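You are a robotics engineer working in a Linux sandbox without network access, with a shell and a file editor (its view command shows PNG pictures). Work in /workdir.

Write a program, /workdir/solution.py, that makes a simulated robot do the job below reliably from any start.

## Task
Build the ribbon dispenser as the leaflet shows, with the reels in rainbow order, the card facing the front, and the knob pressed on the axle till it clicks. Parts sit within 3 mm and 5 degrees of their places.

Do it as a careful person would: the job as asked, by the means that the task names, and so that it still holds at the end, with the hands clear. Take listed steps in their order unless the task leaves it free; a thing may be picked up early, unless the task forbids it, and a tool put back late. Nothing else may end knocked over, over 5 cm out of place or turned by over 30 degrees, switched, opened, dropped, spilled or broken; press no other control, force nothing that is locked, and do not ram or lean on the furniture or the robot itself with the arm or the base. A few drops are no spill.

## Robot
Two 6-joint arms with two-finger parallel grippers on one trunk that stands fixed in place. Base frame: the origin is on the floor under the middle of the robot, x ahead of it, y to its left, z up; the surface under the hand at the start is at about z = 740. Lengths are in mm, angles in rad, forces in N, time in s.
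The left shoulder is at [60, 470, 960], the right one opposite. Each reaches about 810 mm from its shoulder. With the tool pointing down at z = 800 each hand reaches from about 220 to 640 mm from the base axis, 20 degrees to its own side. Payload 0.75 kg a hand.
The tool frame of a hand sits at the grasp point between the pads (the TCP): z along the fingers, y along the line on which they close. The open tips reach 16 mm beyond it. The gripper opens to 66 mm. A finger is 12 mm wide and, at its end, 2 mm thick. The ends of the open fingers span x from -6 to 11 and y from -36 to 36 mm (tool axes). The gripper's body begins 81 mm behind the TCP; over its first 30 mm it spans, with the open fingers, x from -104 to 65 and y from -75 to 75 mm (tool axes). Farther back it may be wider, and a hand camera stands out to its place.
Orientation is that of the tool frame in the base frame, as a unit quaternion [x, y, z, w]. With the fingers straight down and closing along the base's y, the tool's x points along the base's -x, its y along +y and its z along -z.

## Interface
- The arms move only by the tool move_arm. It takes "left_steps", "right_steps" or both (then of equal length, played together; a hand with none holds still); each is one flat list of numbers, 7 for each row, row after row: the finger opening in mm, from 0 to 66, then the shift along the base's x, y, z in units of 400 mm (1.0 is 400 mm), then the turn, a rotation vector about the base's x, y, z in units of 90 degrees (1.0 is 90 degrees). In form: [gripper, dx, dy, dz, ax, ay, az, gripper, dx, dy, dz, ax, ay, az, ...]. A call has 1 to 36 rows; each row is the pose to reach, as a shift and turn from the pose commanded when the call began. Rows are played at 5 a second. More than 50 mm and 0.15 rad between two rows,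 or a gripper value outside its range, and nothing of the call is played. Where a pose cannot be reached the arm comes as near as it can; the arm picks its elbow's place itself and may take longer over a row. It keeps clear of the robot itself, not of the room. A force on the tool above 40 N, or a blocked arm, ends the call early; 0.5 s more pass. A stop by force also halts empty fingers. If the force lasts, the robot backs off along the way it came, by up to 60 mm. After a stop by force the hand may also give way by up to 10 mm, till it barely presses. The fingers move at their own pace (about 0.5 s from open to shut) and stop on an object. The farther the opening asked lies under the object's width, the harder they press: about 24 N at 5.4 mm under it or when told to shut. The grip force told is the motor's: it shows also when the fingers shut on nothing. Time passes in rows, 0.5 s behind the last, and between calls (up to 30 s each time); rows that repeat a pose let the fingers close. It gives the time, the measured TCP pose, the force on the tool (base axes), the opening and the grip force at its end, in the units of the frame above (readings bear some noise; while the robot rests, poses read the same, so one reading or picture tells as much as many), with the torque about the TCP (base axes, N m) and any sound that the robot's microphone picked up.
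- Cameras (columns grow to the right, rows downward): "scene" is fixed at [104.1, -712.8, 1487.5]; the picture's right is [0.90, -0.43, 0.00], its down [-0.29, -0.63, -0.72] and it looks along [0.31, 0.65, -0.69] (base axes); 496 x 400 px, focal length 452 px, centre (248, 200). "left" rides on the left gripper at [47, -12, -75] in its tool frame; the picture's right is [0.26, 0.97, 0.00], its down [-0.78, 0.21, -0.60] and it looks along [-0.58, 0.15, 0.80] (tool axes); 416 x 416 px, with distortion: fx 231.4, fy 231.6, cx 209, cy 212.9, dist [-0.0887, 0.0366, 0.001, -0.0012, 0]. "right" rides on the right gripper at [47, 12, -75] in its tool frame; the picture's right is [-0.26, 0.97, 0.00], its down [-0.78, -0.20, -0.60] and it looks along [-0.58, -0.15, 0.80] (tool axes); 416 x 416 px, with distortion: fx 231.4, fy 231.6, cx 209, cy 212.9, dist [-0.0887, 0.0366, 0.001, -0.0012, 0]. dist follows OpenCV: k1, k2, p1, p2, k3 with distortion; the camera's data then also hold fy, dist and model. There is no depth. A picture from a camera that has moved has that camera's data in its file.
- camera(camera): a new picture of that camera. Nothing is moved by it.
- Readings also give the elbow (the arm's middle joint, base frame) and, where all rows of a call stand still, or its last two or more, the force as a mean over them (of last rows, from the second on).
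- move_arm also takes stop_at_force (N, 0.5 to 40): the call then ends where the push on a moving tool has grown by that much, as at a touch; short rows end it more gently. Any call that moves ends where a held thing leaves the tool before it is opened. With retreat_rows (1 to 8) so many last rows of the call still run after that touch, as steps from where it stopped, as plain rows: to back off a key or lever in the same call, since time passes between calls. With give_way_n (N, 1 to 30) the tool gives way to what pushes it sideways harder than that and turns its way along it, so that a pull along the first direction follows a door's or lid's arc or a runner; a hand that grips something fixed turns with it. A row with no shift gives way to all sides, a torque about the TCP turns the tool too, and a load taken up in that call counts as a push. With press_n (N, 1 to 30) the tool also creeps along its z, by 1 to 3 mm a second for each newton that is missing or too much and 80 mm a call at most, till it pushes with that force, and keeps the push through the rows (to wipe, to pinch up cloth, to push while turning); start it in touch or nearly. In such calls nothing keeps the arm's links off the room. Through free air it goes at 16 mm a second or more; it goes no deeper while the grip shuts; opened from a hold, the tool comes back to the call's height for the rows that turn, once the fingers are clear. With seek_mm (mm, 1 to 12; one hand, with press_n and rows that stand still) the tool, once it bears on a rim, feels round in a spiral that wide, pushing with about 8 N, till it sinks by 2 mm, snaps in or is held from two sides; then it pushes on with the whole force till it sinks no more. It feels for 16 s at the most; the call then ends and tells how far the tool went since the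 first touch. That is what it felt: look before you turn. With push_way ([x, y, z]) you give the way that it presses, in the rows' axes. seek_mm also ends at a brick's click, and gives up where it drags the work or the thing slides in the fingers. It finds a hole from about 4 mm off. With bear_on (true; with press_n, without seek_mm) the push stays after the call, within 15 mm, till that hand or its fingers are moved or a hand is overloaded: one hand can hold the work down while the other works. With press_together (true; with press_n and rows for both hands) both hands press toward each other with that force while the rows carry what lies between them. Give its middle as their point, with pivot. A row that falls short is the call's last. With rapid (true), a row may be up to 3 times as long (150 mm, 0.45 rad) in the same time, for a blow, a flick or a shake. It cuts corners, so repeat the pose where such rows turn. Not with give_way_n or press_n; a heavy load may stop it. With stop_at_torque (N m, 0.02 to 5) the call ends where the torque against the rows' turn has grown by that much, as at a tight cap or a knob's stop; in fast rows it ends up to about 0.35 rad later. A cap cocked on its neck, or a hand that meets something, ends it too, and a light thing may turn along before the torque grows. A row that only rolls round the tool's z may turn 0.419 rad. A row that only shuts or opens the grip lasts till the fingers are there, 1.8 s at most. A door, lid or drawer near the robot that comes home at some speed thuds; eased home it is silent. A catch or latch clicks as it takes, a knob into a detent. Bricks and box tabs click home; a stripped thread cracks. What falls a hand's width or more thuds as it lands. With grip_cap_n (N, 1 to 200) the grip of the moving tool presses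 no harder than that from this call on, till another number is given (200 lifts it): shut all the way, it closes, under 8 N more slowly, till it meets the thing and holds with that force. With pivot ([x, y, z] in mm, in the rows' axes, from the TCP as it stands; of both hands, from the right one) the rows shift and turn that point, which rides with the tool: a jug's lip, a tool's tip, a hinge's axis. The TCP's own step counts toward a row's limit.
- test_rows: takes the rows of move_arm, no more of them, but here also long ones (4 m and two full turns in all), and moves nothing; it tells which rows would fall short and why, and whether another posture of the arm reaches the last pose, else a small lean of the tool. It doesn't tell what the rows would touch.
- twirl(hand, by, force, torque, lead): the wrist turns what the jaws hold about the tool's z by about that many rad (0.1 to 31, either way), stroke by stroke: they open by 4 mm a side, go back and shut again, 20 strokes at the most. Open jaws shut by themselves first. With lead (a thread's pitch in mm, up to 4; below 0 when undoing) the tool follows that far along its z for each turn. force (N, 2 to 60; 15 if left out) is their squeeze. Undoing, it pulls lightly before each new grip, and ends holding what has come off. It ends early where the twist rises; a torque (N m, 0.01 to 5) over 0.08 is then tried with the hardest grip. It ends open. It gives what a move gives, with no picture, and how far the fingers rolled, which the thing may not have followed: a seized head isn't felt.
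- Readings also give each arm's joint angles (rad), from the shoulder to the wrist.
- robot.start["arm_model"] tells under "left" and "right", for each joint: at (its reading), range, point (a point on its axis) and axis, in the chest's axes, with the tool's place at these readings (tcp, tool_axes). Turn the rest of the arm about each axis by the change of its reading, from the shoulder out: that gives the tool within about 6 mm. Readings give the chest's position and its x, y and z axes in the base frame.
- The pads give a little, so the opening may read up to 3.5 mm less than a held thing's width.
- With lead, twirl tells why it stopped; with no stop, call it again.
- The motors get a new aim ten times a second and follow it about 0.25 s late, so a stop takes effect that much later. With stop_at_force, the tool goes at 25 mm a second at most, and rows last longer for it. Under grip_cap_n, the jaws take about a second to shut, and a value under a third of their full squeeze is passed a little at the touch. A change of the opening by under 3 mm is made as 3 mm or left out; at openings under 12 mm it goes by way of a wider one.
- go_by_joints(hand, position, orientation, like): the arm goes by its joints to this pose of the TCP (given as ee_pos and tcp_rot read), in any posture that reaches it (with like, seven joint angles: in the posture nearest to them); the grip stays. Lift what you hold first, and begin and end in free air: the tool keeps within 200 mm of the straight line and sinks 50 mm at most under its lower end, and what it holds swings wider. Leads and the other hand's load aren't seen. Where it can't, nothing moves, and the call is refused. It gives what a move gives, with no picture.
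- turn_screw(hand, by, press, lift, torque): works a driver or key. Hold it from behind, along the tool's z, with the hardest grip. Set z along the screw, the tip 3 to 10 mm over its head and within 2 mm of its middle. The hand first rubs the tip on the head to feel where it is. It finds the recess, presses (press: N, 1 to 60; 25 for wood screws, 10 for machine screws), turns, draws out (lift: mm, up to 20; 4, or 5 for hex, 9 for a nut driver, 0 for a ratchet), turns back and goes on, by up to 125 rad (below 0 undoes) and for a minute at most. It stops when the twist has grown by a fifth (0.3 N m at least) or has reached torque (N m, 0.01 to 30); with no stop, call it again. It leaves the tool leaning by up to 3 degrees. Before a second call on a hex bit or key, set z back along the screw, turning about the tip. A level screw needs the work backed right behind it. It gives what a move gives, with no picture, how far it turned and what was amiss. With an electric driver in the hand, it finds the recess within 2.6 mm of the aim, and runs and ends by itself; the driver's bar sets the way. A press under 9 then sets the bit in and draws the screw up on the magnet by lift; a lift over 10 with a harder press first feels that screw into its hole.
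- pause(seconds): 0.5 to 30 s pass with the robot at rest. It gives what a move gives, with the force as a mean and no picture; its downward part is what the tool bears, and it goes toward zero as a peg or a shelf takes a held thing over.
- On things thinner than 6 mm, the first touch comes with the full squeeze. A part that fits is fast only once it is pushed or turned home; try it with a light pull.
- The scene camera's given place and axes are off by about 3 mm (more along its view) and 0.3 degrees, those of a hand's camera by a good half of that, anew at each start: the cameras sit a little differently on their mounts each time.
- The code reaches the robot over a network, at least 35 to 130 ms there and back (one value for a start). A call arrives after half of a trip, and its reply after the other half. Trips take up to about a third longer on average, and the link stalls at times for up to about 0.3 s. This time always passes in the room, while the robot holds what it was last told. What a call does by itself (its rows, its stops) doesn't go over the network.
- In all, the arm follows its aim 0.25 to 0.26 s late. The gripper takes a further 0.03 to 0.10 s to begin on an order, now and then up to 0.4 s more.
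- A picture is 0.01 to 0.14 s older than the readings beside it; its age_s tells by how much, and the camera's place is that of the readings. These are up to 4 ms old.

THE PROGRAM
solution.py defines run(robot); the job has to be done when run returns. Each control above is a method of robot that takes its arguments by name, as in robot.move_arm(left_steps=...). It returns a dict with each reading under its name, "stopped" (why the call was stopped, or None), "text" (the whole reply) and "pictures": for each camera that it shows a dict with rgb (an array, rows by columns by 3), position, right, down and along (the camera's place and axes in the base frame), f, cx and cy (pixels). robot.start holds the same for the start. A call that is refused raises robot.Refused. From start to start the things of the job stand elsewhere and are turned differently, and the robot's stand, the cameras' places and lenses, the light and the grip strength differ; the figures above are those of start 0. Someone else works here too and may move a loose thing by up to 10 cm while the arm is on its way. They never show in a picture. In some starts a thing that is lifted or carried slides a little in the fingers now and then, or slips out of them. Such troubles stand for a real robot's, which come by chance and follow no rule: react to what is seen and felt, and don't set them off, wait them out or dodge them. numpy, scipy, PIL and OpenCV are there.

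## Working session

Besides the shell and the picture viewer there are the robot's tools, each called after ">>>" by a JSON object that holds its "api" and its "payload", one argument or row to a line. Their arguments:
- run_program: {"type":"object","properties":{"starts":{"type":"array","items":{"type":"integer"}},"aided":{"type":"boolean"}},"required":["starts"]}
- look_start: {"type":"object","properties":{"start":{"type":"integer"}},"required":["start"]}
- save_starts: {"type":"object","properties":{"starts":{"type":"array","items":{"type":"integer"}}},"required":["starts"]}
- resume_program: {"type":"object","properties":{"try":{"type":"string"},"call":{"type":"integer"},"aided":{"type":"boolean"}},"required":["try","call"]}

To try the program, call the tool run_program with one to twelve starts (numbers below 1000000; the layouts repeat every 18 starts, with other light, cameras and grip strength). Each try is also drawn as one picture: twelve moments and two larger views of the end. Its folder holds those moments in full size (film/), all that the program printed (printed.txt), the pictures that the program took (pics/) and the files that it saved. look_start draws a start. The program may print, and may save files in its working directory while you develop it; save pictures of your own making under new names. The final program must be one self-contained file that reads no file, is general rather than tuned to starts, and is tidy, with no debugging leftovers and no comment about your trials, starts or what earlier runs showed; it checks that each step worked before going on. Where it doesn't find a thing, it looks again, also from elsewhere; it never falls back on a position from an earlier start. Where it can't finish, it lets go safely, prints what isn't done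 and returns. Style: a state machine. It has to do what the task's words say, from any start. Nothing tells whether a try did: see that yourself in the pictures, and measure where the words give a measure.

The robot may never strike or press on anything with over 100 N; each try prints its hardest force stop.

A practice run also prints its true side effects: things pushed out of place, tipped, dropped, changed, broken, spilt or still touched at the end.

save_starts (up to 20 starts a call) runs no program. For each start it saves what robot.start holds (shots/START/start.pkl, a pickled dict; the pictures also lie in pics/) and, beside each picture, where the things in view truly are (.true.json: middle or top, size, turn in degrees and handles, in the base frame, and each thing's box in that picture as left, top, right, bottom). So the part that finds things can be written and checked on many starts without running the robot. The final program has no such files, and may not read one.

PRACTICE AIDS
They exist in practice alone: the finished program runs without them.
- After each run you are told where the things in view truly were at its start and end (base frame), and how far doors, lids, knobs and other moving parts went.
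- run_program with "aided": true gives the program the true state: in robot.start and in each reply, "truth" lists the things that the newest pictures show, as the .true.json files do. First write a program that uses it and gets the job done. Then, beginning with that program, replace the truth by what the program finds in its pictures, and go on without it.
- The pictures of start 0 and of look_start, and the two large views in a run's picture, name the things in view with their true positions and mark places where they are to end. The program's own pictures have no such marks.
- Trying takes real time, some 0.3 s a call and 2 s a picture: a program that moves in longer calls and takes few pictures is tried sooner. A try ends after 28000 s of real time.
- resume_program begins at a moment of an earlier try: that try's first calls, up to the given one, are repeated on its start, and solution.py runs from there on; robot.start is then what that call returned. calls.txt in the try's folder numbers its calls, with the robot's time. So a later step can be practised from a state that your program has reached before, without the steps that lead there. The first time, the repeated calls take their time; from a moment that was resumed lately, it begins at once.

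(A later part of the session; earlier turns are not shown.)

```bash
cd /workdir; grep -E "TIP [0-9]+\.[0-9]+ .*stand|TIP 9 .*stand|TROUBLE|===== (thread|confirm axle)" runs/044_start51/log.txt | awk '{$1=$1};1' | sed 's/TIP \([0-9]*\)\.[0-9]*/TIP \1/' | cut -c1-100 | head -40; diff <(sed -n '/def thread/,/def reach_end/p' runs/044_start51/solution.py) <(sed -n '/def thread/,/def reach_end/p' src/h_job.py); grep ASIDES runs/044_start51/solution.py | head -1
```

```text
[993] ===== thread axle t=1192 real 807
[1021] TROUBLE the axle does not come to its hole
[1042] ===== thread axle t=1259 real 868
[1068] TIP 9 [-4.1 4. -0.1] stand [543.4 2.9 741.6] r[ 0. 0. -87.7]
[1074] TIP 22 [-16.7 4.4 -1.8] stand [537.3 9.7 741.6] r[ 0. 0. -88.4]
[1080] TIP 34 [-31.8 5.6 1.4] stand [532.4 13.2 741.6] r[ 0. 0. -89.2]
[1086] TROUBLE the stand is not where it was
[1132] ===== thread axle t=1370 real 1004
[1164] TIP 9 [-10.5 0.8 0.3] stand [465.2 47.3 741.6] r[ -0. -0. -96.9]
[1170] TIP 28 [-29. -0.5 -0.1] stand [465.8 47.6 741.6] r[ -0. -0. -96.8]
[1176] TIP 47 [-48.2 -0.1 0.3] stand [465.3 47.2 741.6] r[ -0. -0. -97.]
[1182] TIP 66 [-67.6 -0.5 1.6] stand [465.5 46.8 741.6] r[ -0. -0. -96.9]
[1188] TIP 85 [-84.8 -0.4 0.2] stand [465.7 47.2 741.5] r[ -0. -0. -96.9]
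[1194] TIP 102 [-101.5 -0.8 -0.5] stand [465.8 47.2 741.5] r[ -0. -0. -96.8]
[1200] TIP 119 [-120.7 -0.6 0.6] stand [465.6 47.1 741.5] r[ -0. -0. -96.9]
[1206] TIP 138 [-139.1 -0.1 -0.3] stand [465.4 46.9 741.5] r[ -0. -0. -96.9]
[1212] TIP 157 [-158.9 1. 0.9] stand [464.8 44.3 741.5] r[ -0. -0. -96.8]
[1218] TIP 176 [-177.2 -0.7 0.7] stand [464.8 44.5 741.6] r[ -0. -0. -96.9]
[1224] TIP 195 [-195.1 1.6 -0.5] stand [465.2 45. 741.6] r[ -0. -0. -96.9]
[1230] TIP 213 [-212.1 1.4 -1.6] stand [465.5 47.2 741.6] r[ -0. -0. -96.7]
[1236] TIP 226 [-222.8 0.4 -0.5] stand [466.2 48.1 741.5] r[ -0. -0. -96.7]
[1240] ===== confirm axle t=1469 real 1117
[1399] TROUBLE the guide bar does not sit right
[1432] TROUBLE the guide bar was missed
[1469] TROUBLE the guide bar was missed
[1504] TROUBLE the fingers do not get round the guide bar
[1541] TROUBLE the guide bar was missed
[1579] TROUBLE the guide bar was missed
42,332c42
<     def mount_knob(self):
<         """Holds the axle by its head, and sets the knob on its tip."""
<         knob, axle, left = self.scene.knob, self.scene.axle, self.left
< 
<         def target(gap):
<             return self.stand @ knob.seat @ shift(-gap)
< 
<         def goal(gap):
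<             return self.carried_to(knob, target(gap))
< 
<         if not self.captive(knob):
<             self.use(left).travel(raised(goal(34), 38))
<             self.post_witness(knob, raised(target(34), 20))
<             self.watch(knob, 2, 1)
<             self.park(self.right)
<         self.reach_for(axle, max(BACKINGS, key=lambda grip: min(AXLE_KIND.ease(-1, self.stand @ axle.seat, grip.hold), 20)))
<         if not self.captive(knob):
<             self.watch(knob, 2, 1)
<             left.lower(goal(26), 0, 6, self.stand[:3, 0] * -0.2)
<             self.watch(knob)
<             if self.dock(knob, np.zeros(3), apply(axle.seat, -X * AXLE_LENGTH)):
<                 for gap in (6, 4):
<                     left.glide(goal(gap))
<                     log('TIP', self.miss(knob, target(0)).mean(0), 'right', apply(inv(self.stand), self.right.hand[:3, 3]))
<             if not self.captive(knob):
<                 raise Trouble('the knob does not go on the axle')
<         return self.press
< 
<     def press(self):
<         """Presses the hands together, harder and harder till the knob clicks, and keeps them on the axle's line."""
<         arms, along, clicks = self.rig.arms, self.stand[:3, 0], self.rig.clicks
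<         readings, commands = ({arm: getattr(arm, name) for arm in arms} for name in ('reading', 'command'))
<         for force in np.r_[8:24:3, 24:35]:
<             paths = {}
<             for arm in arms:
<                 astray = offset(arm.reading, readings[arm])
<                 advance = np.clip((force + arm.force @ along * arm.side) * 0.4, 0, 4) * (norm(arm.force) < 35)
<                 astray[3:] += along * (advance * arm.side / 0.7 - astray[3:] @ along)
<                 paths[arm] = [moved(arm.command, astray * 0.7)] * 3
<             whole = self.rig.play(paths)
<             log('TIP', force, self.miss(self.scene.knob, self.stand @ self.scene.knob.seat).mean(0), 'right', apply(inv(self.stand), self.right.hand[:3, 3]), self.left.force @ self.stand[:3, :3], self.right.force @ self.stand[:3, :3], [showd(offset(readings[arm], arm.reading))[-18:] for arm in arms], [offset(commands[arm], arm.command)[3:] @ self.stand[:3, :3] for arm in arms])
<             if not whole or self.rig.clicks > clicks:
<                 break
<         if whole:
<             eased = {arm: shift(*offset(readings[arm], arm.reading)[3:] - 2 * arm.side * along) @ commands[arm] for arm in arms}
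<             self.rig.play({arm: [between(arm.command, eased[arm], share) for share in (0.3, 0.6, 0.8, 1, 1)] for arm in arms})
<         log('TIP eased', self.miss(self.scene.knob, self.stand @ self.scene.knob.seat).mean(0), 'right', apply(inv(self.stand), self.right.hand[:3, 3]), self.left.force @ self.stand[:3, :3], self.right.force @ self.stand[:3, :3])
<         for arm in arms:
<             arm.learn(1)
<         if self.rig.clicks == clicks:
<             if self.captive(self.scene.knob):
<                 self.scene.leave(self.scene.knob, 'stand')
<                 self.scene.knob.at = self.scene.knob.seat @ shift(-3)
<             raise Trouble('the knob did not click')
<         self.scene.axle.at = self.scene.axle.seat
<         self.survey.put('stand', shift(*self.stand[:3, :3] @ self.miss(self.scene.knob, self.stand @ self.scene.knob.seat).mean(0)) @ self.stand, 4, 2)
<         self.draw_out(self.right, AXLE_KIND.slack)
<         return self.let_go
< 
<     # ------------------------------------------------------------ after a part is in
< 
<     def draw_out(self, arm, slack):
<         """Opens the fingers a little, and lifts them clear of the stand."""
<         arm.grip(min(arm.width + slack, WIDE))
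<         arm.rise(10, max(22, OVER_STAND - arm.hand[2, 3]))
<         arm.opening = WIDE
<         arm.rise(50)
< 
<     def let_go(self):
<         part = self.todo[0]
<         part.holder, part.at = 'stand', part.kind.like(part.seat, inv(self.stand) @ self.scene.pose(part))
<         self.draw_out(part.arm, part.kind.slack)
<         return self.confirm
< 
<     def confirm(self):
<         """Looks whether the part has come to rest in its seat or otherwise.  If otherwise, it is put in again."""
<         part = self.todo[0]
<         rests, scores = [part.at] + [part.seat @ T for T in part.kind.mishaps], []
<         self.survey.loosen('stand', 3, 1)
<         for view in [None] + self.side_views(part.arm, part, self.stand @ part.seat):
<             arm = part.arm.other if view is None else self.use(part.arm)
<             if view is not None:
<                 arm.travel(view)
<             picture = arm.look()
<             if self.scene.locate(arm, picture, 'stand'):
<                 scores += self.scene.compare(arm, picture, part, rests)
<             mean = np.mean(scores, 0) if scores else np.zeros(len(rests))
<             log('SEATED', part.name, arm.name, (np.array(scores[-1:]) * 100).astype(int))
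<             if mean[0] > max(0.6, mean[1:].max() + 0.08):
<                 break
<         if mean[0] < max(0.45, mean.max() - 0.05):
<             part.at = rests[mean.argmax()]
<             raise Trouble(f'the {part.name} does not sit right')
<         self.todo.pop(0)
<         self.troubles = 0
<         return self.choose
< 
<     def finish(self):
<         for arm in self.rig.arms:
<             self.park(arm)
<         print('The dispenser is built.')
< 
<     # ------------------------------------------------------------ trouble
< 
<     def withdraw(self, arm):
<         """Brings a hand to its resting place, with the part that it holds."""
<         part = self.todo[0]
<         if part.holder is arm and arm.empty:
<             self.scene.leave(part, 'stand' if self.captive(part) else None)
<         if self.tied(arm):
<             return
<         if part.holder is not arm:
<             if arm.hand[2, 3] < OVER_STAND + 20:
<                 self.draw_out(arm, 6)
<             arm.opening = WIDE
<         elif arm.hand[2, 3] < OVER_STAND + 50:
<             if part is self.scene.knob and norm(self.miss(part, self.stand @ part.seat).mean(0)) < 25:
<                 arm.glide(self.carried_to(part, self.stand @ part.seat @ shift(-30)))
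<             arm.rise(10, OVER_STAND + 60 - arm.hand[2, 3])
<         self.park(arm)
< 
<     def recover(self):
<         """Draws the hands back, and looks for the stand and the mats anew."""
<         for arm in self.rig.arms:
<             self.withdraw(arm)
<         if self.todo[0].seat is None:
<             return self.look_around
<         for name in PLACES:
<             self.find(name)
<         return self.choose
< 
<     def set_down(self, part):
<         """Lets go of a part where it is if the stand bears it, and else on a free spot of a mat or the table."""
<         arm = part.arm
<         if not self.captive(part):
<             points = apply(arm.hand @ part.at, part.shape.points[::5])
<             moves = [shift(x - arm.hand[0, 3], y * arm.side - arm.hand[1, 3], TABLE + MAT_TOP - points[:, 2].min())
<                      for x in range(340, 500, 20) for y in range(-60, 440, 20)]
<             goal = max(moves, key=lambda T: min(margin(arm.side, T @ arm.hand), self.scene.room(apply(T, points) + Z * 20))) @ arm.hand
<             self.use(arm).travel(raised(goal, 60))
<             arm.lower(goal, -MAT_TOP, 5)
<         self.scene.leave(part, None)
<         self.draw_out(arm, part.kind.slack)
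< 
<     def give_up(self):
<         """Puts down what is in hand, clears the hands and tells what is left."""
<         part = self.todo[0]
<         for arm in self.rig.arms:
<             try:
<                 self.withdraw(arm)
<                 if part.holder is arm:
<                     self.set_down(part)
<                     self.park(arm)
<             except (Trouble, self.rig.robot.Refused) as trouble:
<                 print(f'The {arm.name} hand is not clear: {trouble}.')
<         print('Not done:', ', '.join(part.name for part in self.todo) + '.')
< 
< 
< def run(robot):
<     job = Job(robot)
<     job.run(job.look_around)
< 
< 
< # ================================================================ DEV ONLY
< import os, sys, time, pickle, types, traceback
< np.set_printoptions(suppress=True, linewidth=220, precision=1)
< _mod = types.ModuleType('sol'); sys.modules['sol'] = _mod
< for _k, _v in list(globals().items()):
<     if isinstance(_v, type) and _v.__module__ == __name__ or _k in ('Edges', 'Fit', 'Grip'):
<         _v.__module__ = 'sol'; setattr(_mod, _k, _v)
< _SHAPES = {k: v for k, v in globals().items() if isinstance(v, (Shape, Kind))}
< class DEV:
<     calls = 0; log = None; rec = []; n = 0; t = 0; truth = {}; overlay = True
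< def log(*a):
<     if DEV.log is None: DEV.log = open('log.txt', 'w')
<     print('[%d]' % DEV.calls, *a, file=DEV.log, flush=True)
< def show(T):
<     return '%s r%s' % (np.round(T[:3, 3], 1), np.round(rotation_vector(T) / DEG, 1))
< def showd(d):
<     return '%s r%s' % (np.round(d[3:], 1), np.round(d[:3] / DEG, 1))
< class Spy:
<     def __init__(s, robot):
<         s.r = robot; s.start = robot.start; s.Refused = robot.Refused
<     def __getattr__(s, name):
<         def call(**k):
<             DEV.calls += 1
<             r = getattr(s.r, name)(**k)
<             q = dict(r); q['pictures'] = {c: {a: b for a, b in p.items() if a != 'rgb'} for c, p in r.get('pictures', {}).items()}
<             DEV.rec.append((DEV.calls, name, k, q)); DEV.t = r.get('t', DEV.t)
<             for th in r.get('truth') or []: DEV.truth.setdefault(th['name'], {})[0] = th
<             extra = [l for l in r['text'].split('\n') if not l.startswith(('t:', 'left_', 'right_', 'chest', 'left joints', 'right joints', 'stops so far'))]
<             if name != 'camera' and (extra or r['stopped']): log('REPLY', name, (r['stopped'] or '')[:100], '|', ' / '.join(l for l in extra if not l.startswith('stopped'))[:400])
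<             return r
<         return call
< class _P(pickle.Pickler):
<     def persistent_id(s, o):
<         if isinstance(o, Spy): return 'robot'
<         if isinstance(o, (Shape, Kind)): return [k for k, v in _SHAPES.items() if v is o][0]
< class _U(pickle.Unpickler):
<     def persistent_load(s, k): return DEV.robot if k == 'robot' else _SHAPES[k]
< def checkpoint(job, tag):
<     os.makedirs('ck', exist_ok=True)
<     with open('ck/%d.pkl' % DEV.calls, 'wb') as f: _P(f).dump(job)
<     log('=====', tag, 't=%.0f' % DEV.t, 'real %.0f' % (time.time() - DEV.t0))
< def overlay(picture, members, others, T, tag):
<     if not DEV.overlay: return
<     os.makedirs('ov', exist_ok=True); S = 2
<     im = cv2.resize((255 * (picture.image / 255) ** 0.7).astype(np.uint8), None, fx=S, fy=S, interpolation=cv2.INTER_CUBIC)
<     e = picture.visible(members, T, others)
<     if len(e.points):
<         off, st, w, J = picture.measure(e, T, 2)
<         for p, ok in zip(picture.project(apply(T, e.points)), (np.abs(off) < 1) & (st > 1)):
<             cv2.circle(im, tuple(int(v) for v in np.rint(((p + .5) * S - .5) * 8)), 8, (0, 255, 0) if ok else (255, 0, 0), -1, 16, 3)
<     DEV.n += 1
<     cv2.imwrite('ov/%04d_%d_%s.jpg' % (DEV.calls, DEV.n, tag.replace(' ', '')), im[::-1, ::-1, ::-1], [1, 88])
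< _match = match
< def match(picture, members, others, prior, cov, least):
<     t = time.time(); fit = _match(picture, members, others, prior, cov, least)
<     tag = [k for k, v in _SHAPES.items() if v is members[0][0]][0]
<     log('  fit', tag, 'score %.2f n %d' % (fit.score, fit.count), 'moved', showd(difference(prior, fit.pose)), 'sd', showd(np.sqrt(np.diag(fit.cov))), '%.2fs' % (time.time() - t))
<     overlay(picture, members, others, fit.pose, tag)
<     return fit
< _search = Scene.search
< def _s(self, arm, picture, name):
<     t = time.time(); ok = _search(self, arm, picture, name); T = self.survey.place(name)
<     log('  search', arm.name, name, ok, np.r_[T[:3, 3], yaw_of(T) / DEG], '%.2fs' % (time.time() - t))
<     parts, members = self.group(name)
<     overlay(picture, members, self.obstacles(arm.camera, parts, name), inv(arm.camera) @ T, 'search' + name)
<     return ok
< Scene.search = _s
< _hunt = Scene.hunt
< def _h(self, part, shots, spot):
<     global match
<     t = time.time(); keep, match = match, _match
<     if DEV.overlay:
<         with open('hunt_%d.pkl' % DEV.calls, 'wb') as f: _P(f).dump((self, part, shots, spot))
<     ok = _hunt(self, part, shots, spot); match = keep
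<     log('  hunt', ok, spot, '%.1fs' % (time.time() - t))
<     for camera, picture in shots: overlay(picture, [(part.shape, np.eye(4))], self.obstacles(camera, [part]), inv(camera) @ part.at, 'hunt')
<     return ok
< Scene.hunt = _h
< Part.grip = None
< _play = Rig.play
< def _pl(self, paths, **o):
<     r = _play(self, paths, **o); DEV.rec[-1][3]['_cmd'] = {a.name: a.command for a in self.arms}
<     return r
< Rig.play = _pl
< _glide = Arm.glide
< def _g(self, goal, *a, **k):
<     h = self.hand; r = _glide(self, goal, *a, **k); rep = self.rig.reply
<     log('  glide', self.name, 'by', offset(h, goal)[3:], 'err', showd(offset(goal, self.hand)), 'lead', offset(self.reading, self.command)[3:], 'F', np.array(rep[self.name + '_wrist_force']), 'w', self.width)
<     return r
< Arm.glide = _g
< _travel = Arm.travel
< def _t(self, goal, *a, **k):
<     r = _travel(self, goal, *a, **k)
<     log('  travel', self.name, goal[:3, 3], 'margin %d' % margin(self.side, goal), 'err', showd(offset(goal, self.hand)))
<     return r
< Arm.travel = _t
< _grip = Arm.grip
< def _gr(self, opening, *a, **k):
<     h = self.hand; r = _grip(self, opening, *a, **k)
<     log('  grip', self.name, opening, '->', self.width, self.rig.reply[self.name + '_finger_force'], 'hand moved', showd(offset(h, self.hand)))
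<     return r
< Arm.grip = _gr
< _enter = Job.enter
< def _e(self, state):
<     self.dev_state = state.__name__; checkpoint(self, state.__name__ + ' ' + (self.todo[0].name if getattr(self, 'todo', None) else ''))
<     if STOP and STOP(self, state.__name__): log('STOP'); return None
<     return _enter(self, state)
< Job.enter = _e
< def run(robot):
<     DEV.t0 = time.time(); DEV.robot = robot = Spy(robot)
<     try:
<         if isinstance(RESUME, list):
<             globals()['RESUME'] = min(RESUME, key=lambda p: abs([float(l.split('t=')[1].split()[0]) for l in open(p.split('/ck/')[0] + '/log.txt') if l.startswith('[%s] =====' % os.path.basename(p)[:-4])][0] - robot.start.get('t', 0)))
<         if RESUME:
<             DEV.calls = int(os.path.basename(RESUME)[:-4])
<             job = _U(open(RESUME, 'rb')).load(); state = getattr(job, FIRST or job.dev_state)
<         else:
<             job = Job(robot); state = job.look_around
<         DEV.job = job
<         job.run(state)
<         if AFTER: AFTER(job)
<     except Exception:
<         print(traceback.format_exc()[-400:]); log(traceback.format_exc())
<     finally:
<         pickle.dump(DEV.rec, open('rec.pkl', 'wb'))
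<         print('calls', DEV.calls, 'sim %.0f s, real %.0f s' % (DEV.t, time.time() - DEV.t0))
< RESUME = FIRST = STOP = AFTER = None
< Job.troubles = 0
---
>     def reach_end(self, part, grips):
ASIDES = [(0, 0), (0, -1.5), (0, 0), (2, -1), (-2, -1), (0, 2), (3, 0), (-3, 0), (0, -3), (0, 0)]
```

```bash
cd /workdir; ls; wc -l src/*.py; cat build.py
```

```text
ba0.py
ba1.py
ba2.py
base.py
build.py
crop.py
dev.py
dry.py
e1.py
e2.py
e3.py
e4.py
e5.py
e6.py
ends.py
k.sh
kits.py
lib.py
models.py
mont.py
off.py
pics
plot.py
rg.sh
runs
sheet.py
shots
sm.sh
solution.py
solution_final_054.py
src
src_bak1
src_bak2
src_bak3
src_bak4
src_bak5
src_bak6
st.sh
start0
t1.py
t10.py
t11.py
t12.py
t13.py
t14.py
t15.py
t16.py
t17.py
t18.py
t19.py
t2.py
t20.py
t21.py
t22.py
t23.py
t24.py
t25.py
t26.py
t27.py
t28.py
t29.py
t3.py
t30.py
t31.py
t32.py
t33.py
t34.py
t35.py
t36.py
t4.py
t40.py
t41.py
t42.py
t5.py
t50.py
t51.py
t52.py
t53.py
t6.py
t60.py
t61.py
t62.py
t63.py
t64.py
t65.py
t66.py
t67.py
t68.py
t69.py
t7.py
t70.py
t71.py
t8.py
t9.py
tmp
v1.py
vis.py
x1.py
x2.py
x3.py
x4.py
x5.py
x6.py
xlib.py
   180 src/a_geometry.py
   198 src/b_shapes.py
   192 src/c_vision.py
    72 src/d_survey.py
   224 src/e_arm.py
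   210 src/f_plan.py
   229 src/g_scene.py
   752 src/h_job.py
  2057 total
import sys,glob,re
"python3 build.py [final | dev [extra.py] [KEY=VALUE ...]]"
src='\n\n'.join(open(f).read() for f in sorted(glob.glob('/workdir/src/*.py')))
if sys.argv[1]!='final':
    src+=open('/workdir/dev.py').read()
    for a in sys.argv[2:]:
        src+='\n'+(open(a).read() if a.endswith('.py') else a)+'\n'
else:
    src=re.sub(r'(?m)^ +log\(.*\n','',src)
    for a,b in (('state = self.enter(state)','state = state()'),('    def enter(self, state):\n        return state()\n\n','')):
        assert src.count(a)==1,a; src=src.replace(a,b)
    assert not re.search(r'(?<![.\w])(log|show|showd)\(',src)
compile(src,'solution.py','exec')
open('/workdir/solution.py','w').write(src); print(len(src.split('\n')),'lines')
```

```bash
cd /workdir; cat src/g_scene.py; python3 build.py dev
```

```text
# ---------------------------------------------------------------- what stands where

PLACES = {'stand': STAND, 'left mat': LEFT_MAT, 'right mat': RIGHT_MAT}
REGIONS = {'stand': ([310, -230, -np.pi], [630, 210, np.pi]),
           'left mat': ([370, 100, -112 * DEG], [640, 450, -68 * DEG]),
           'right mat': ([410, -510, -112 * DEG], [680, -160, -68 * DEG])}
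GOOD, SURE, SEEK_RADIUS = 0.58, 0.64, 85.0
PADS, ALONG_PADS = np.outer([0, -6, -12], Z), np.array([0, 1, 0, 1, 0, 1])
STILL, SLID = (0.6, 0.6), (8, 5)


class Part:
    """A part.  It lies at a pose in its holder, which is a place or an arm, or None if it has gone astray."""

    def __init__(self, name, kind, arm, home, seat=None):
        self.name, self.kind, self.shape, self.arm, self.seat = name, kind, kind.shape, arm, seat
        self.holder, self.at, self.cov, self.grip = arm.name + ' mat', home, None, None


class Scene:
    """Keeps track of the places and the parts, from the pictures."""

    def __init__(self, rig):
        self.rig, self.survey, self.found = rig, rig.survey, set()
        left, right = rig.arms
        self.reels = [Part('reel', REEL_KIND, left, home) for home in REEL_HOMES]
        self.dividers = [Part(f'divider {k + 1}', DIVIDER_KIND, right, home, shift(PITCH * (k - 3), AXLE_Y, AXLE_Z))
                         for k, home in enumerate(DIVIDER_HOMES)]
        self.axle = Part('axle', AXLE_KIND, right, AXLE_HOME, shift(PLATE_OUT, AXLE_Y, AXLE_Z))
        self.knob = Part('knob', KNOB_KIND, left, KNOB_HOME, shift(-PLATE_OUT, AXLE_Y, AXLE_Z))
        self.bar = Part('guide bar', BAR_KIND, right, BAR_HOME, shift(0, PIN_Y, POST_TOP))
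        self.card = Part('card', CARD_KIND, left, CARD_HOME, shift(0, SLOT_Y, DECK))
        self.parts = self.reels + self.dividers + [self.axle, self.knob, self.bar, self.card]

    def frame(self, holder):
        return np.eye(4) if holder is None else holder.hand if isinstance(holder, Arm) else self.survey.place(holder)

    def pose(self, part):
        return self.frame(part.holder) @ part.at

    def grasp(self, part, arm, grip):
        """Notes that the fingers have closed on a part, which squares it between them."""
        off = difference(np.eye(4), part.kind.like(inv(arm.hand) @ self.pose(part), inv(grip.hold)) @ grip.hold)
        part.holder, part.arm, part.at, part.grip = arm, arm, motion(off * ALONG_PADS) @ inv(grip.hold), grip
        part.cov, arm.load = carried(spread(0.35, 0.5), part.at), apply(part.at, part.shape.corners)

    def leave(self, part, holder):
        """Notes that a part has been left in a place, or nobody knows where."""
        part.holder, part.at, part.arm.load = holder, inv(self.frame(holder)) @ self.pose(part), NO_LOAD

    def obstacles(self, camera, parts=(), place=None):
        """All but some parts and a place, in the frame of a camera."""
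        things = [(TRUNK, np.eye(4))] + [(PLACES[name], self.survey.place(name)) for name in self.found if name != place]
        things += [(p.shape, self.pose(p)) for p in self.parts
                   if p not in parts and (p.holder in self.found or isinstance(p.holder, Arm))]
        return [(shape, inv(camera) @ T) for shape, T in things]

    def room(self, points, radii=0.0):
        """The least gap between some balls and the table or the things on it."""
        gaps = [points[:, 2] - TABLE]
        for shape, T in self.obstacles(np.eye(4), [part for part in self.parts if isinstance(part.holder, Arm)]):
            if (norm(points - apply(T, shape.middle), axis=1) - radii).min() < shape.radius + 20:
                gaps.append(shape.distance(apply(inv(T), points)))
        return (np.min(gaps, 0) - radii).min()

    def group(self, name):
        """A place with the parts that help to find it."""
        parts = [p for p in self.parts if p.holder == name != 'stand']
        return parts, [(PLACES[name], np.eye(4))] + [(p.shape, p.at) for p in parts]

    def locate(self, arm, picture, name):
        """Finds a place near where it is expected.  True if it is there."""
        parts, members = self.group(name)
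        others = self.obstacles(arm.camera, parts, name)
        prior, cov = self.survey.expect(arm, name)
        fit = match(picture, members, others, prior, cov, 40)
        if fit.score > GOOD:
            self.survey.absorb(arm, name, prior, cov, fit)
        return fit.score > GOOD

    def search(self, arm, picture, name):
        """Finds a place anywhere in its region.  True if it is in the picture."""
        parts, members = self.group(name)
        camera = arm.camera
        low, high = REGIONS[name]
        places = flat_pose(*RANDOM.uniform(low, high, (90000 if name == 'stand' else 40000, 3)).T, HEIGHTS[name])
        loaded = [(part.shape, part.at) for part in self.parts if part.holder == name and part not in parts]
        others = self.obstacles(arm.camera, [part for part in self.parts if part.holder == name], name)
        before, fits = (self.survey.x.copy(), self.survey.P.copy()), []
        for start in picture.scan(thinned(top_edges(members + loaded), 140), inv(camera) @ places, 6):
            self.survey.put(name, camera @ start, 25, 10)
            prior, cov = self.survey.expect(arm, name)
            fit = picture.fit(lambda T: picture.visible(members, T, others + [(shape, T @ at) for shape, at in loaded]),
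                              prior, cov, start, (7, 5, 3, 2, 2))
            fits.append((fit.score * (fit.count > 100), start, prior, cov, fit))
        score, start, prior, cov, fit = max(fits, key=lambda entry: entry[0])
        self.survey.x, self.survey.P = before
        if score > SURE:
            self.survey.put(name, camera @ start, 25, 10)
            self.survey.absorb(arm, name, prior, cov, fit)
            self.found.add(name)
        return score > SURE

    def hunt(self, part, shots, spot):
        """Finds a part that lies anyhow round a spot, in pictures with their cameras' poses.  True if it is there."""
        members = [(part.shape, np.eye(4))]
        ends = [np.eye(4), about(part.shape.middle, Z * np.pi)][:2 - part.kind.flips]
        twins = cKDTree([apply(self.pose(p), p.shape.middle) for p in self.parts if p.shape is part.shape and p is not part]
                        or [np.zeros(3)])
        grid = np.mgrid[-SEEK_RADIUS:SEEK_RADIUS:4, -SEEK_RADIUS:SEEK_RADIUS:4].reshape(2, -1).T
        places = flat_pose(*(grid + spot[:2]).T, np.zeros(len(grid)), TABLE + MAT_TOP)
        views = [(camera, picture, self.obstacles(camera, [part])) for camera, picture in shots]
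        finds = []
        for k, (camera, picture, _) in enumerate(views):
            leads = []
            for rest in resting(part.shape, 120 if part.kind.spins and part.kind.flips else 480):
                edges = thinned(picture.visible(members, inv(camera) @ shift(*spot[:2], TABLE + MAT_TOP) @ rest), 40)
                poses = places @ rest
                poses = inv(camera) @ poses[twins.query(poses[:, :3] @ np.r_[part.shape.middle, 1])[0] > 20]
                if len(edges.points) > 20:
                    marks = picture.rate(edges, poses, 3)
                    leads.append((marks.max(), poses[marks.argmax()], edges))
            leads = [camera @ picture.scan(edges, T[None], 1)[0] for _, T, edges in sorted(leads, key=lambda lead: -lead[0])[:12]]
            for T in [lead @ end for lead in leads for end in ends]:
                cov, fits = spread(10, 8), []
                for at, image, others in views[k:] + views[:k]:
                    fits.append(match(image, members, others, inv(at) @ T, cov, 20))
                    if fits[0].score < GOOD:
                        break
                    if fits[-1].score > GOOD:
                        T, cov = at @ fits[-1].pose, fits[-1].cov + spread(0.5, 1)
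                if twins.query(apply(T, part.shape.middle))[0] > 14 and self.room(apply(T, part.shape.points)) > -5.5:
                    finds.append((np.mean(sorted([0, 0] + [fit.score for fit in fits])[-2:]), T))
        score, T = max(finds, key=lambda find: find[0], default=(0, None))
        if score > SURE:
            part.at = T
        return score > SURE

    def compare(self, arm, picture, part, rests):
        """How well a part shows at each of some poses in the stand, as a list of one; empty if it is hidden."""
        members, others = [(CROWN if part.shape is DIVIDER else part.shape, np.eye(4))], self.obstacles(arm.camera, [part])
        fits = [picture.fit(lambda T: picture.visible(members, T, others), inv(arm.camera) @ self.frame('stand') @ rest,
                            spread([0.8, 1.3, 0.8], 0.9), None, (3, 2)) for rest in rests]
        return [[fit.score for fit in fits]] if fits[0].count > 12 else []

    def inspect(self, arm, picture, part, cov):
        """Finds a part near where it is expected, and notes its pose.  By how much the fit is more than good, or 0."""
        camera, members, others = arm.camera, [(part.shape, np.eye(4))], self.obstacles(arm.camera, [part])
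        fit = match(picture, members, others, inv(camera) @ self.pose(part), cov, 12)
        slide = bar_slide(picture, fit.pose) if part is self.bar and arm is not part.arm and cov[3, 3] > 4 else 0
        if slide:
            log('SLIDE', slide)
            fit = match(picture, members, others, fit.pose @ shift(slide), cov, 12)
        at = inv(self.frame(part.holder)) @ camera @ fit.pose
        if fit.score <= GOOD or part.holder is part.arm and part.shape.distance(apply(inv(at), PADS)).min() > 2:
            return 0
        part.at, part.cov = at, fit.cov
        return fit.score - GOOD

    def inspect_held(self, arm, picture, part, turns, shifts):
        """Finds a part in the fingers, where it may have slid along the pads by so many degrees and mm."""
        across = 0.05 if arm is part.holder else 0.6
        cov = part.cov + carried(spread([across, turns, across], [shifts, across, shifts]), part.at)
        before = part.at
        surplus = self.inspect(arm, picture, part, cov)
        if surplus and arm is not part.holder:
            part.at = motion(difference(np.eye(4), part.at @ inv(before)) * ALONG_PADS) @ before
            part.cov = carried(spread(0.3, 0.3), part.at)
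        return surplus

    def follow(self, part, near, far, likely):
        """Finds a part in the fingers in pictures from that hand and from the other.  True if the far one shows it.

        The part may have kept still or slid, and either picture may mislead.  So there are several guesses,
        the likely one with some credit, and that one counts which the two pictures bear out best.
        """
        arm, members = part.arm, [(part.shape, np.eye(4))]
        others, before, guesses = self.obstacles(arm.camera, [part]), (part.at, part.cov), []
        for near_doubt, far_doubt in ((STILL, None), (STILL, STILL), (STILL, SLID), (SLID, STILL)):
            part.at, part.cov = before
            self.inspect_held(arm, near, part, *near_doubt)
            surplus = self.inspect_held(arm.other, far, part, *far_doubt) if far_doubt else 0
            credit = 0.06 * ((near_doubt, far_doubt) == (STILL, likely)) if far_doubt else 0.1
            fit = near.fit(lambda T: near.visible(members, T, others), inv(arm.mount) @ part.at, spread(0.5, 0.5), None, (2, 2))
            guesses.append((fit.score + surplus + credit, surplus, part.at, part.cov))
        _, _, part.at, part.cov = max(guesses, key=lambda guess: guess[0])
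        log('FOLLOW', part.name, np.argmax([g[0] for g in guesses]), ' | '.join('%.2f %.2f' % g[:2] for g in guesses), showd(difference(before[0], part.at)))
        return any(surplus for _, surplus, _, _ in guesses)

    def ribbon_colour(self, arm, picture, reel):
        """The mean colour of what shows of a reel's ribbon, as a list of one; empty if too little shows."""
        around = np.vstack([ring(circle(0, 0, 24.2, 48), 0, x) for x in (-3, 0, 3)])
        T = inv(arm.camera) @ self.pose(reel)
        points = apply(T, around)
        outward = (around * (0, 1, 1)) @ T[:3, :3].T / 24.2
        shown = picture.clear(points) & (dot(outward, points) < -0.5 * norm(points, axis=1))
        for shape, at in self.obstacles(arm.camera, [reel]):
            shown &= ~shape.hides(inv(at)[:3, 3], apply(inv(at), points), -2.0)
        return [np.median(picture.sample(picture.project(points[shown])[None])[0], 0)] if shown.sum() > 12 else []


def match(picture, members, others, prior, cov, least):
    """Fits a group to a picture, starting from several poses if need be.  Too few edges give no score."""
    def edges_at(T):
        return picture.visible(members, T, others)

    def scored(start):
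        fit = picture.fit(edges_at, prior, cov, start)
        return fit._replace(score=fit.score * (fit.count >= least))

    best = scored(prior)
    edges = edges_at(prior)
    if best.score < 0.8 and len(edges.points) >= least:
        starts = picture.scan(thinned(edges, 120), scattered(prior, cov * 1.5, 4000), 3)
        best = max([best] + [scored(start) for start in starts], key=lambda fit: fit.score)
    return best


def bar_slide(picture, pose):
    """How far the bar lies along itself from a pose.  Its sides look the same all along, so its dark holes must tell."""
    slides = np.arange(-50, 51.0)
    spots = np.array([(side * (PIN_X + x), y, BAR.high[2])
                      for side in (-1, 1) for x, y in ((0, 0), (-7, 0), (4.5, 0), (-3, 3.8), (-3, -3.8))])
    points = apply(pose, (spots + slides[:, None, None] * X).reshape(-1, 3))
    light = np.maximum(picture.sample(picture.project(points)[None])[0], 1).sum(1).reshape(-1, 2, 5)
    shown = picture.clear(points).reshape(-1, 2, 5).all(2)
    dark = (np.maximum(1 - light[..., 0] / light[..., 1:].min(2), 0) * shown).sum(1)
    missing = shown[slides == 0].any() and dark[np.abs(slides) < 4].max() < 0.15
    return slides[dark.argmax()] if missing and dark.max() > 0.3 else 0
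2202 lines
```

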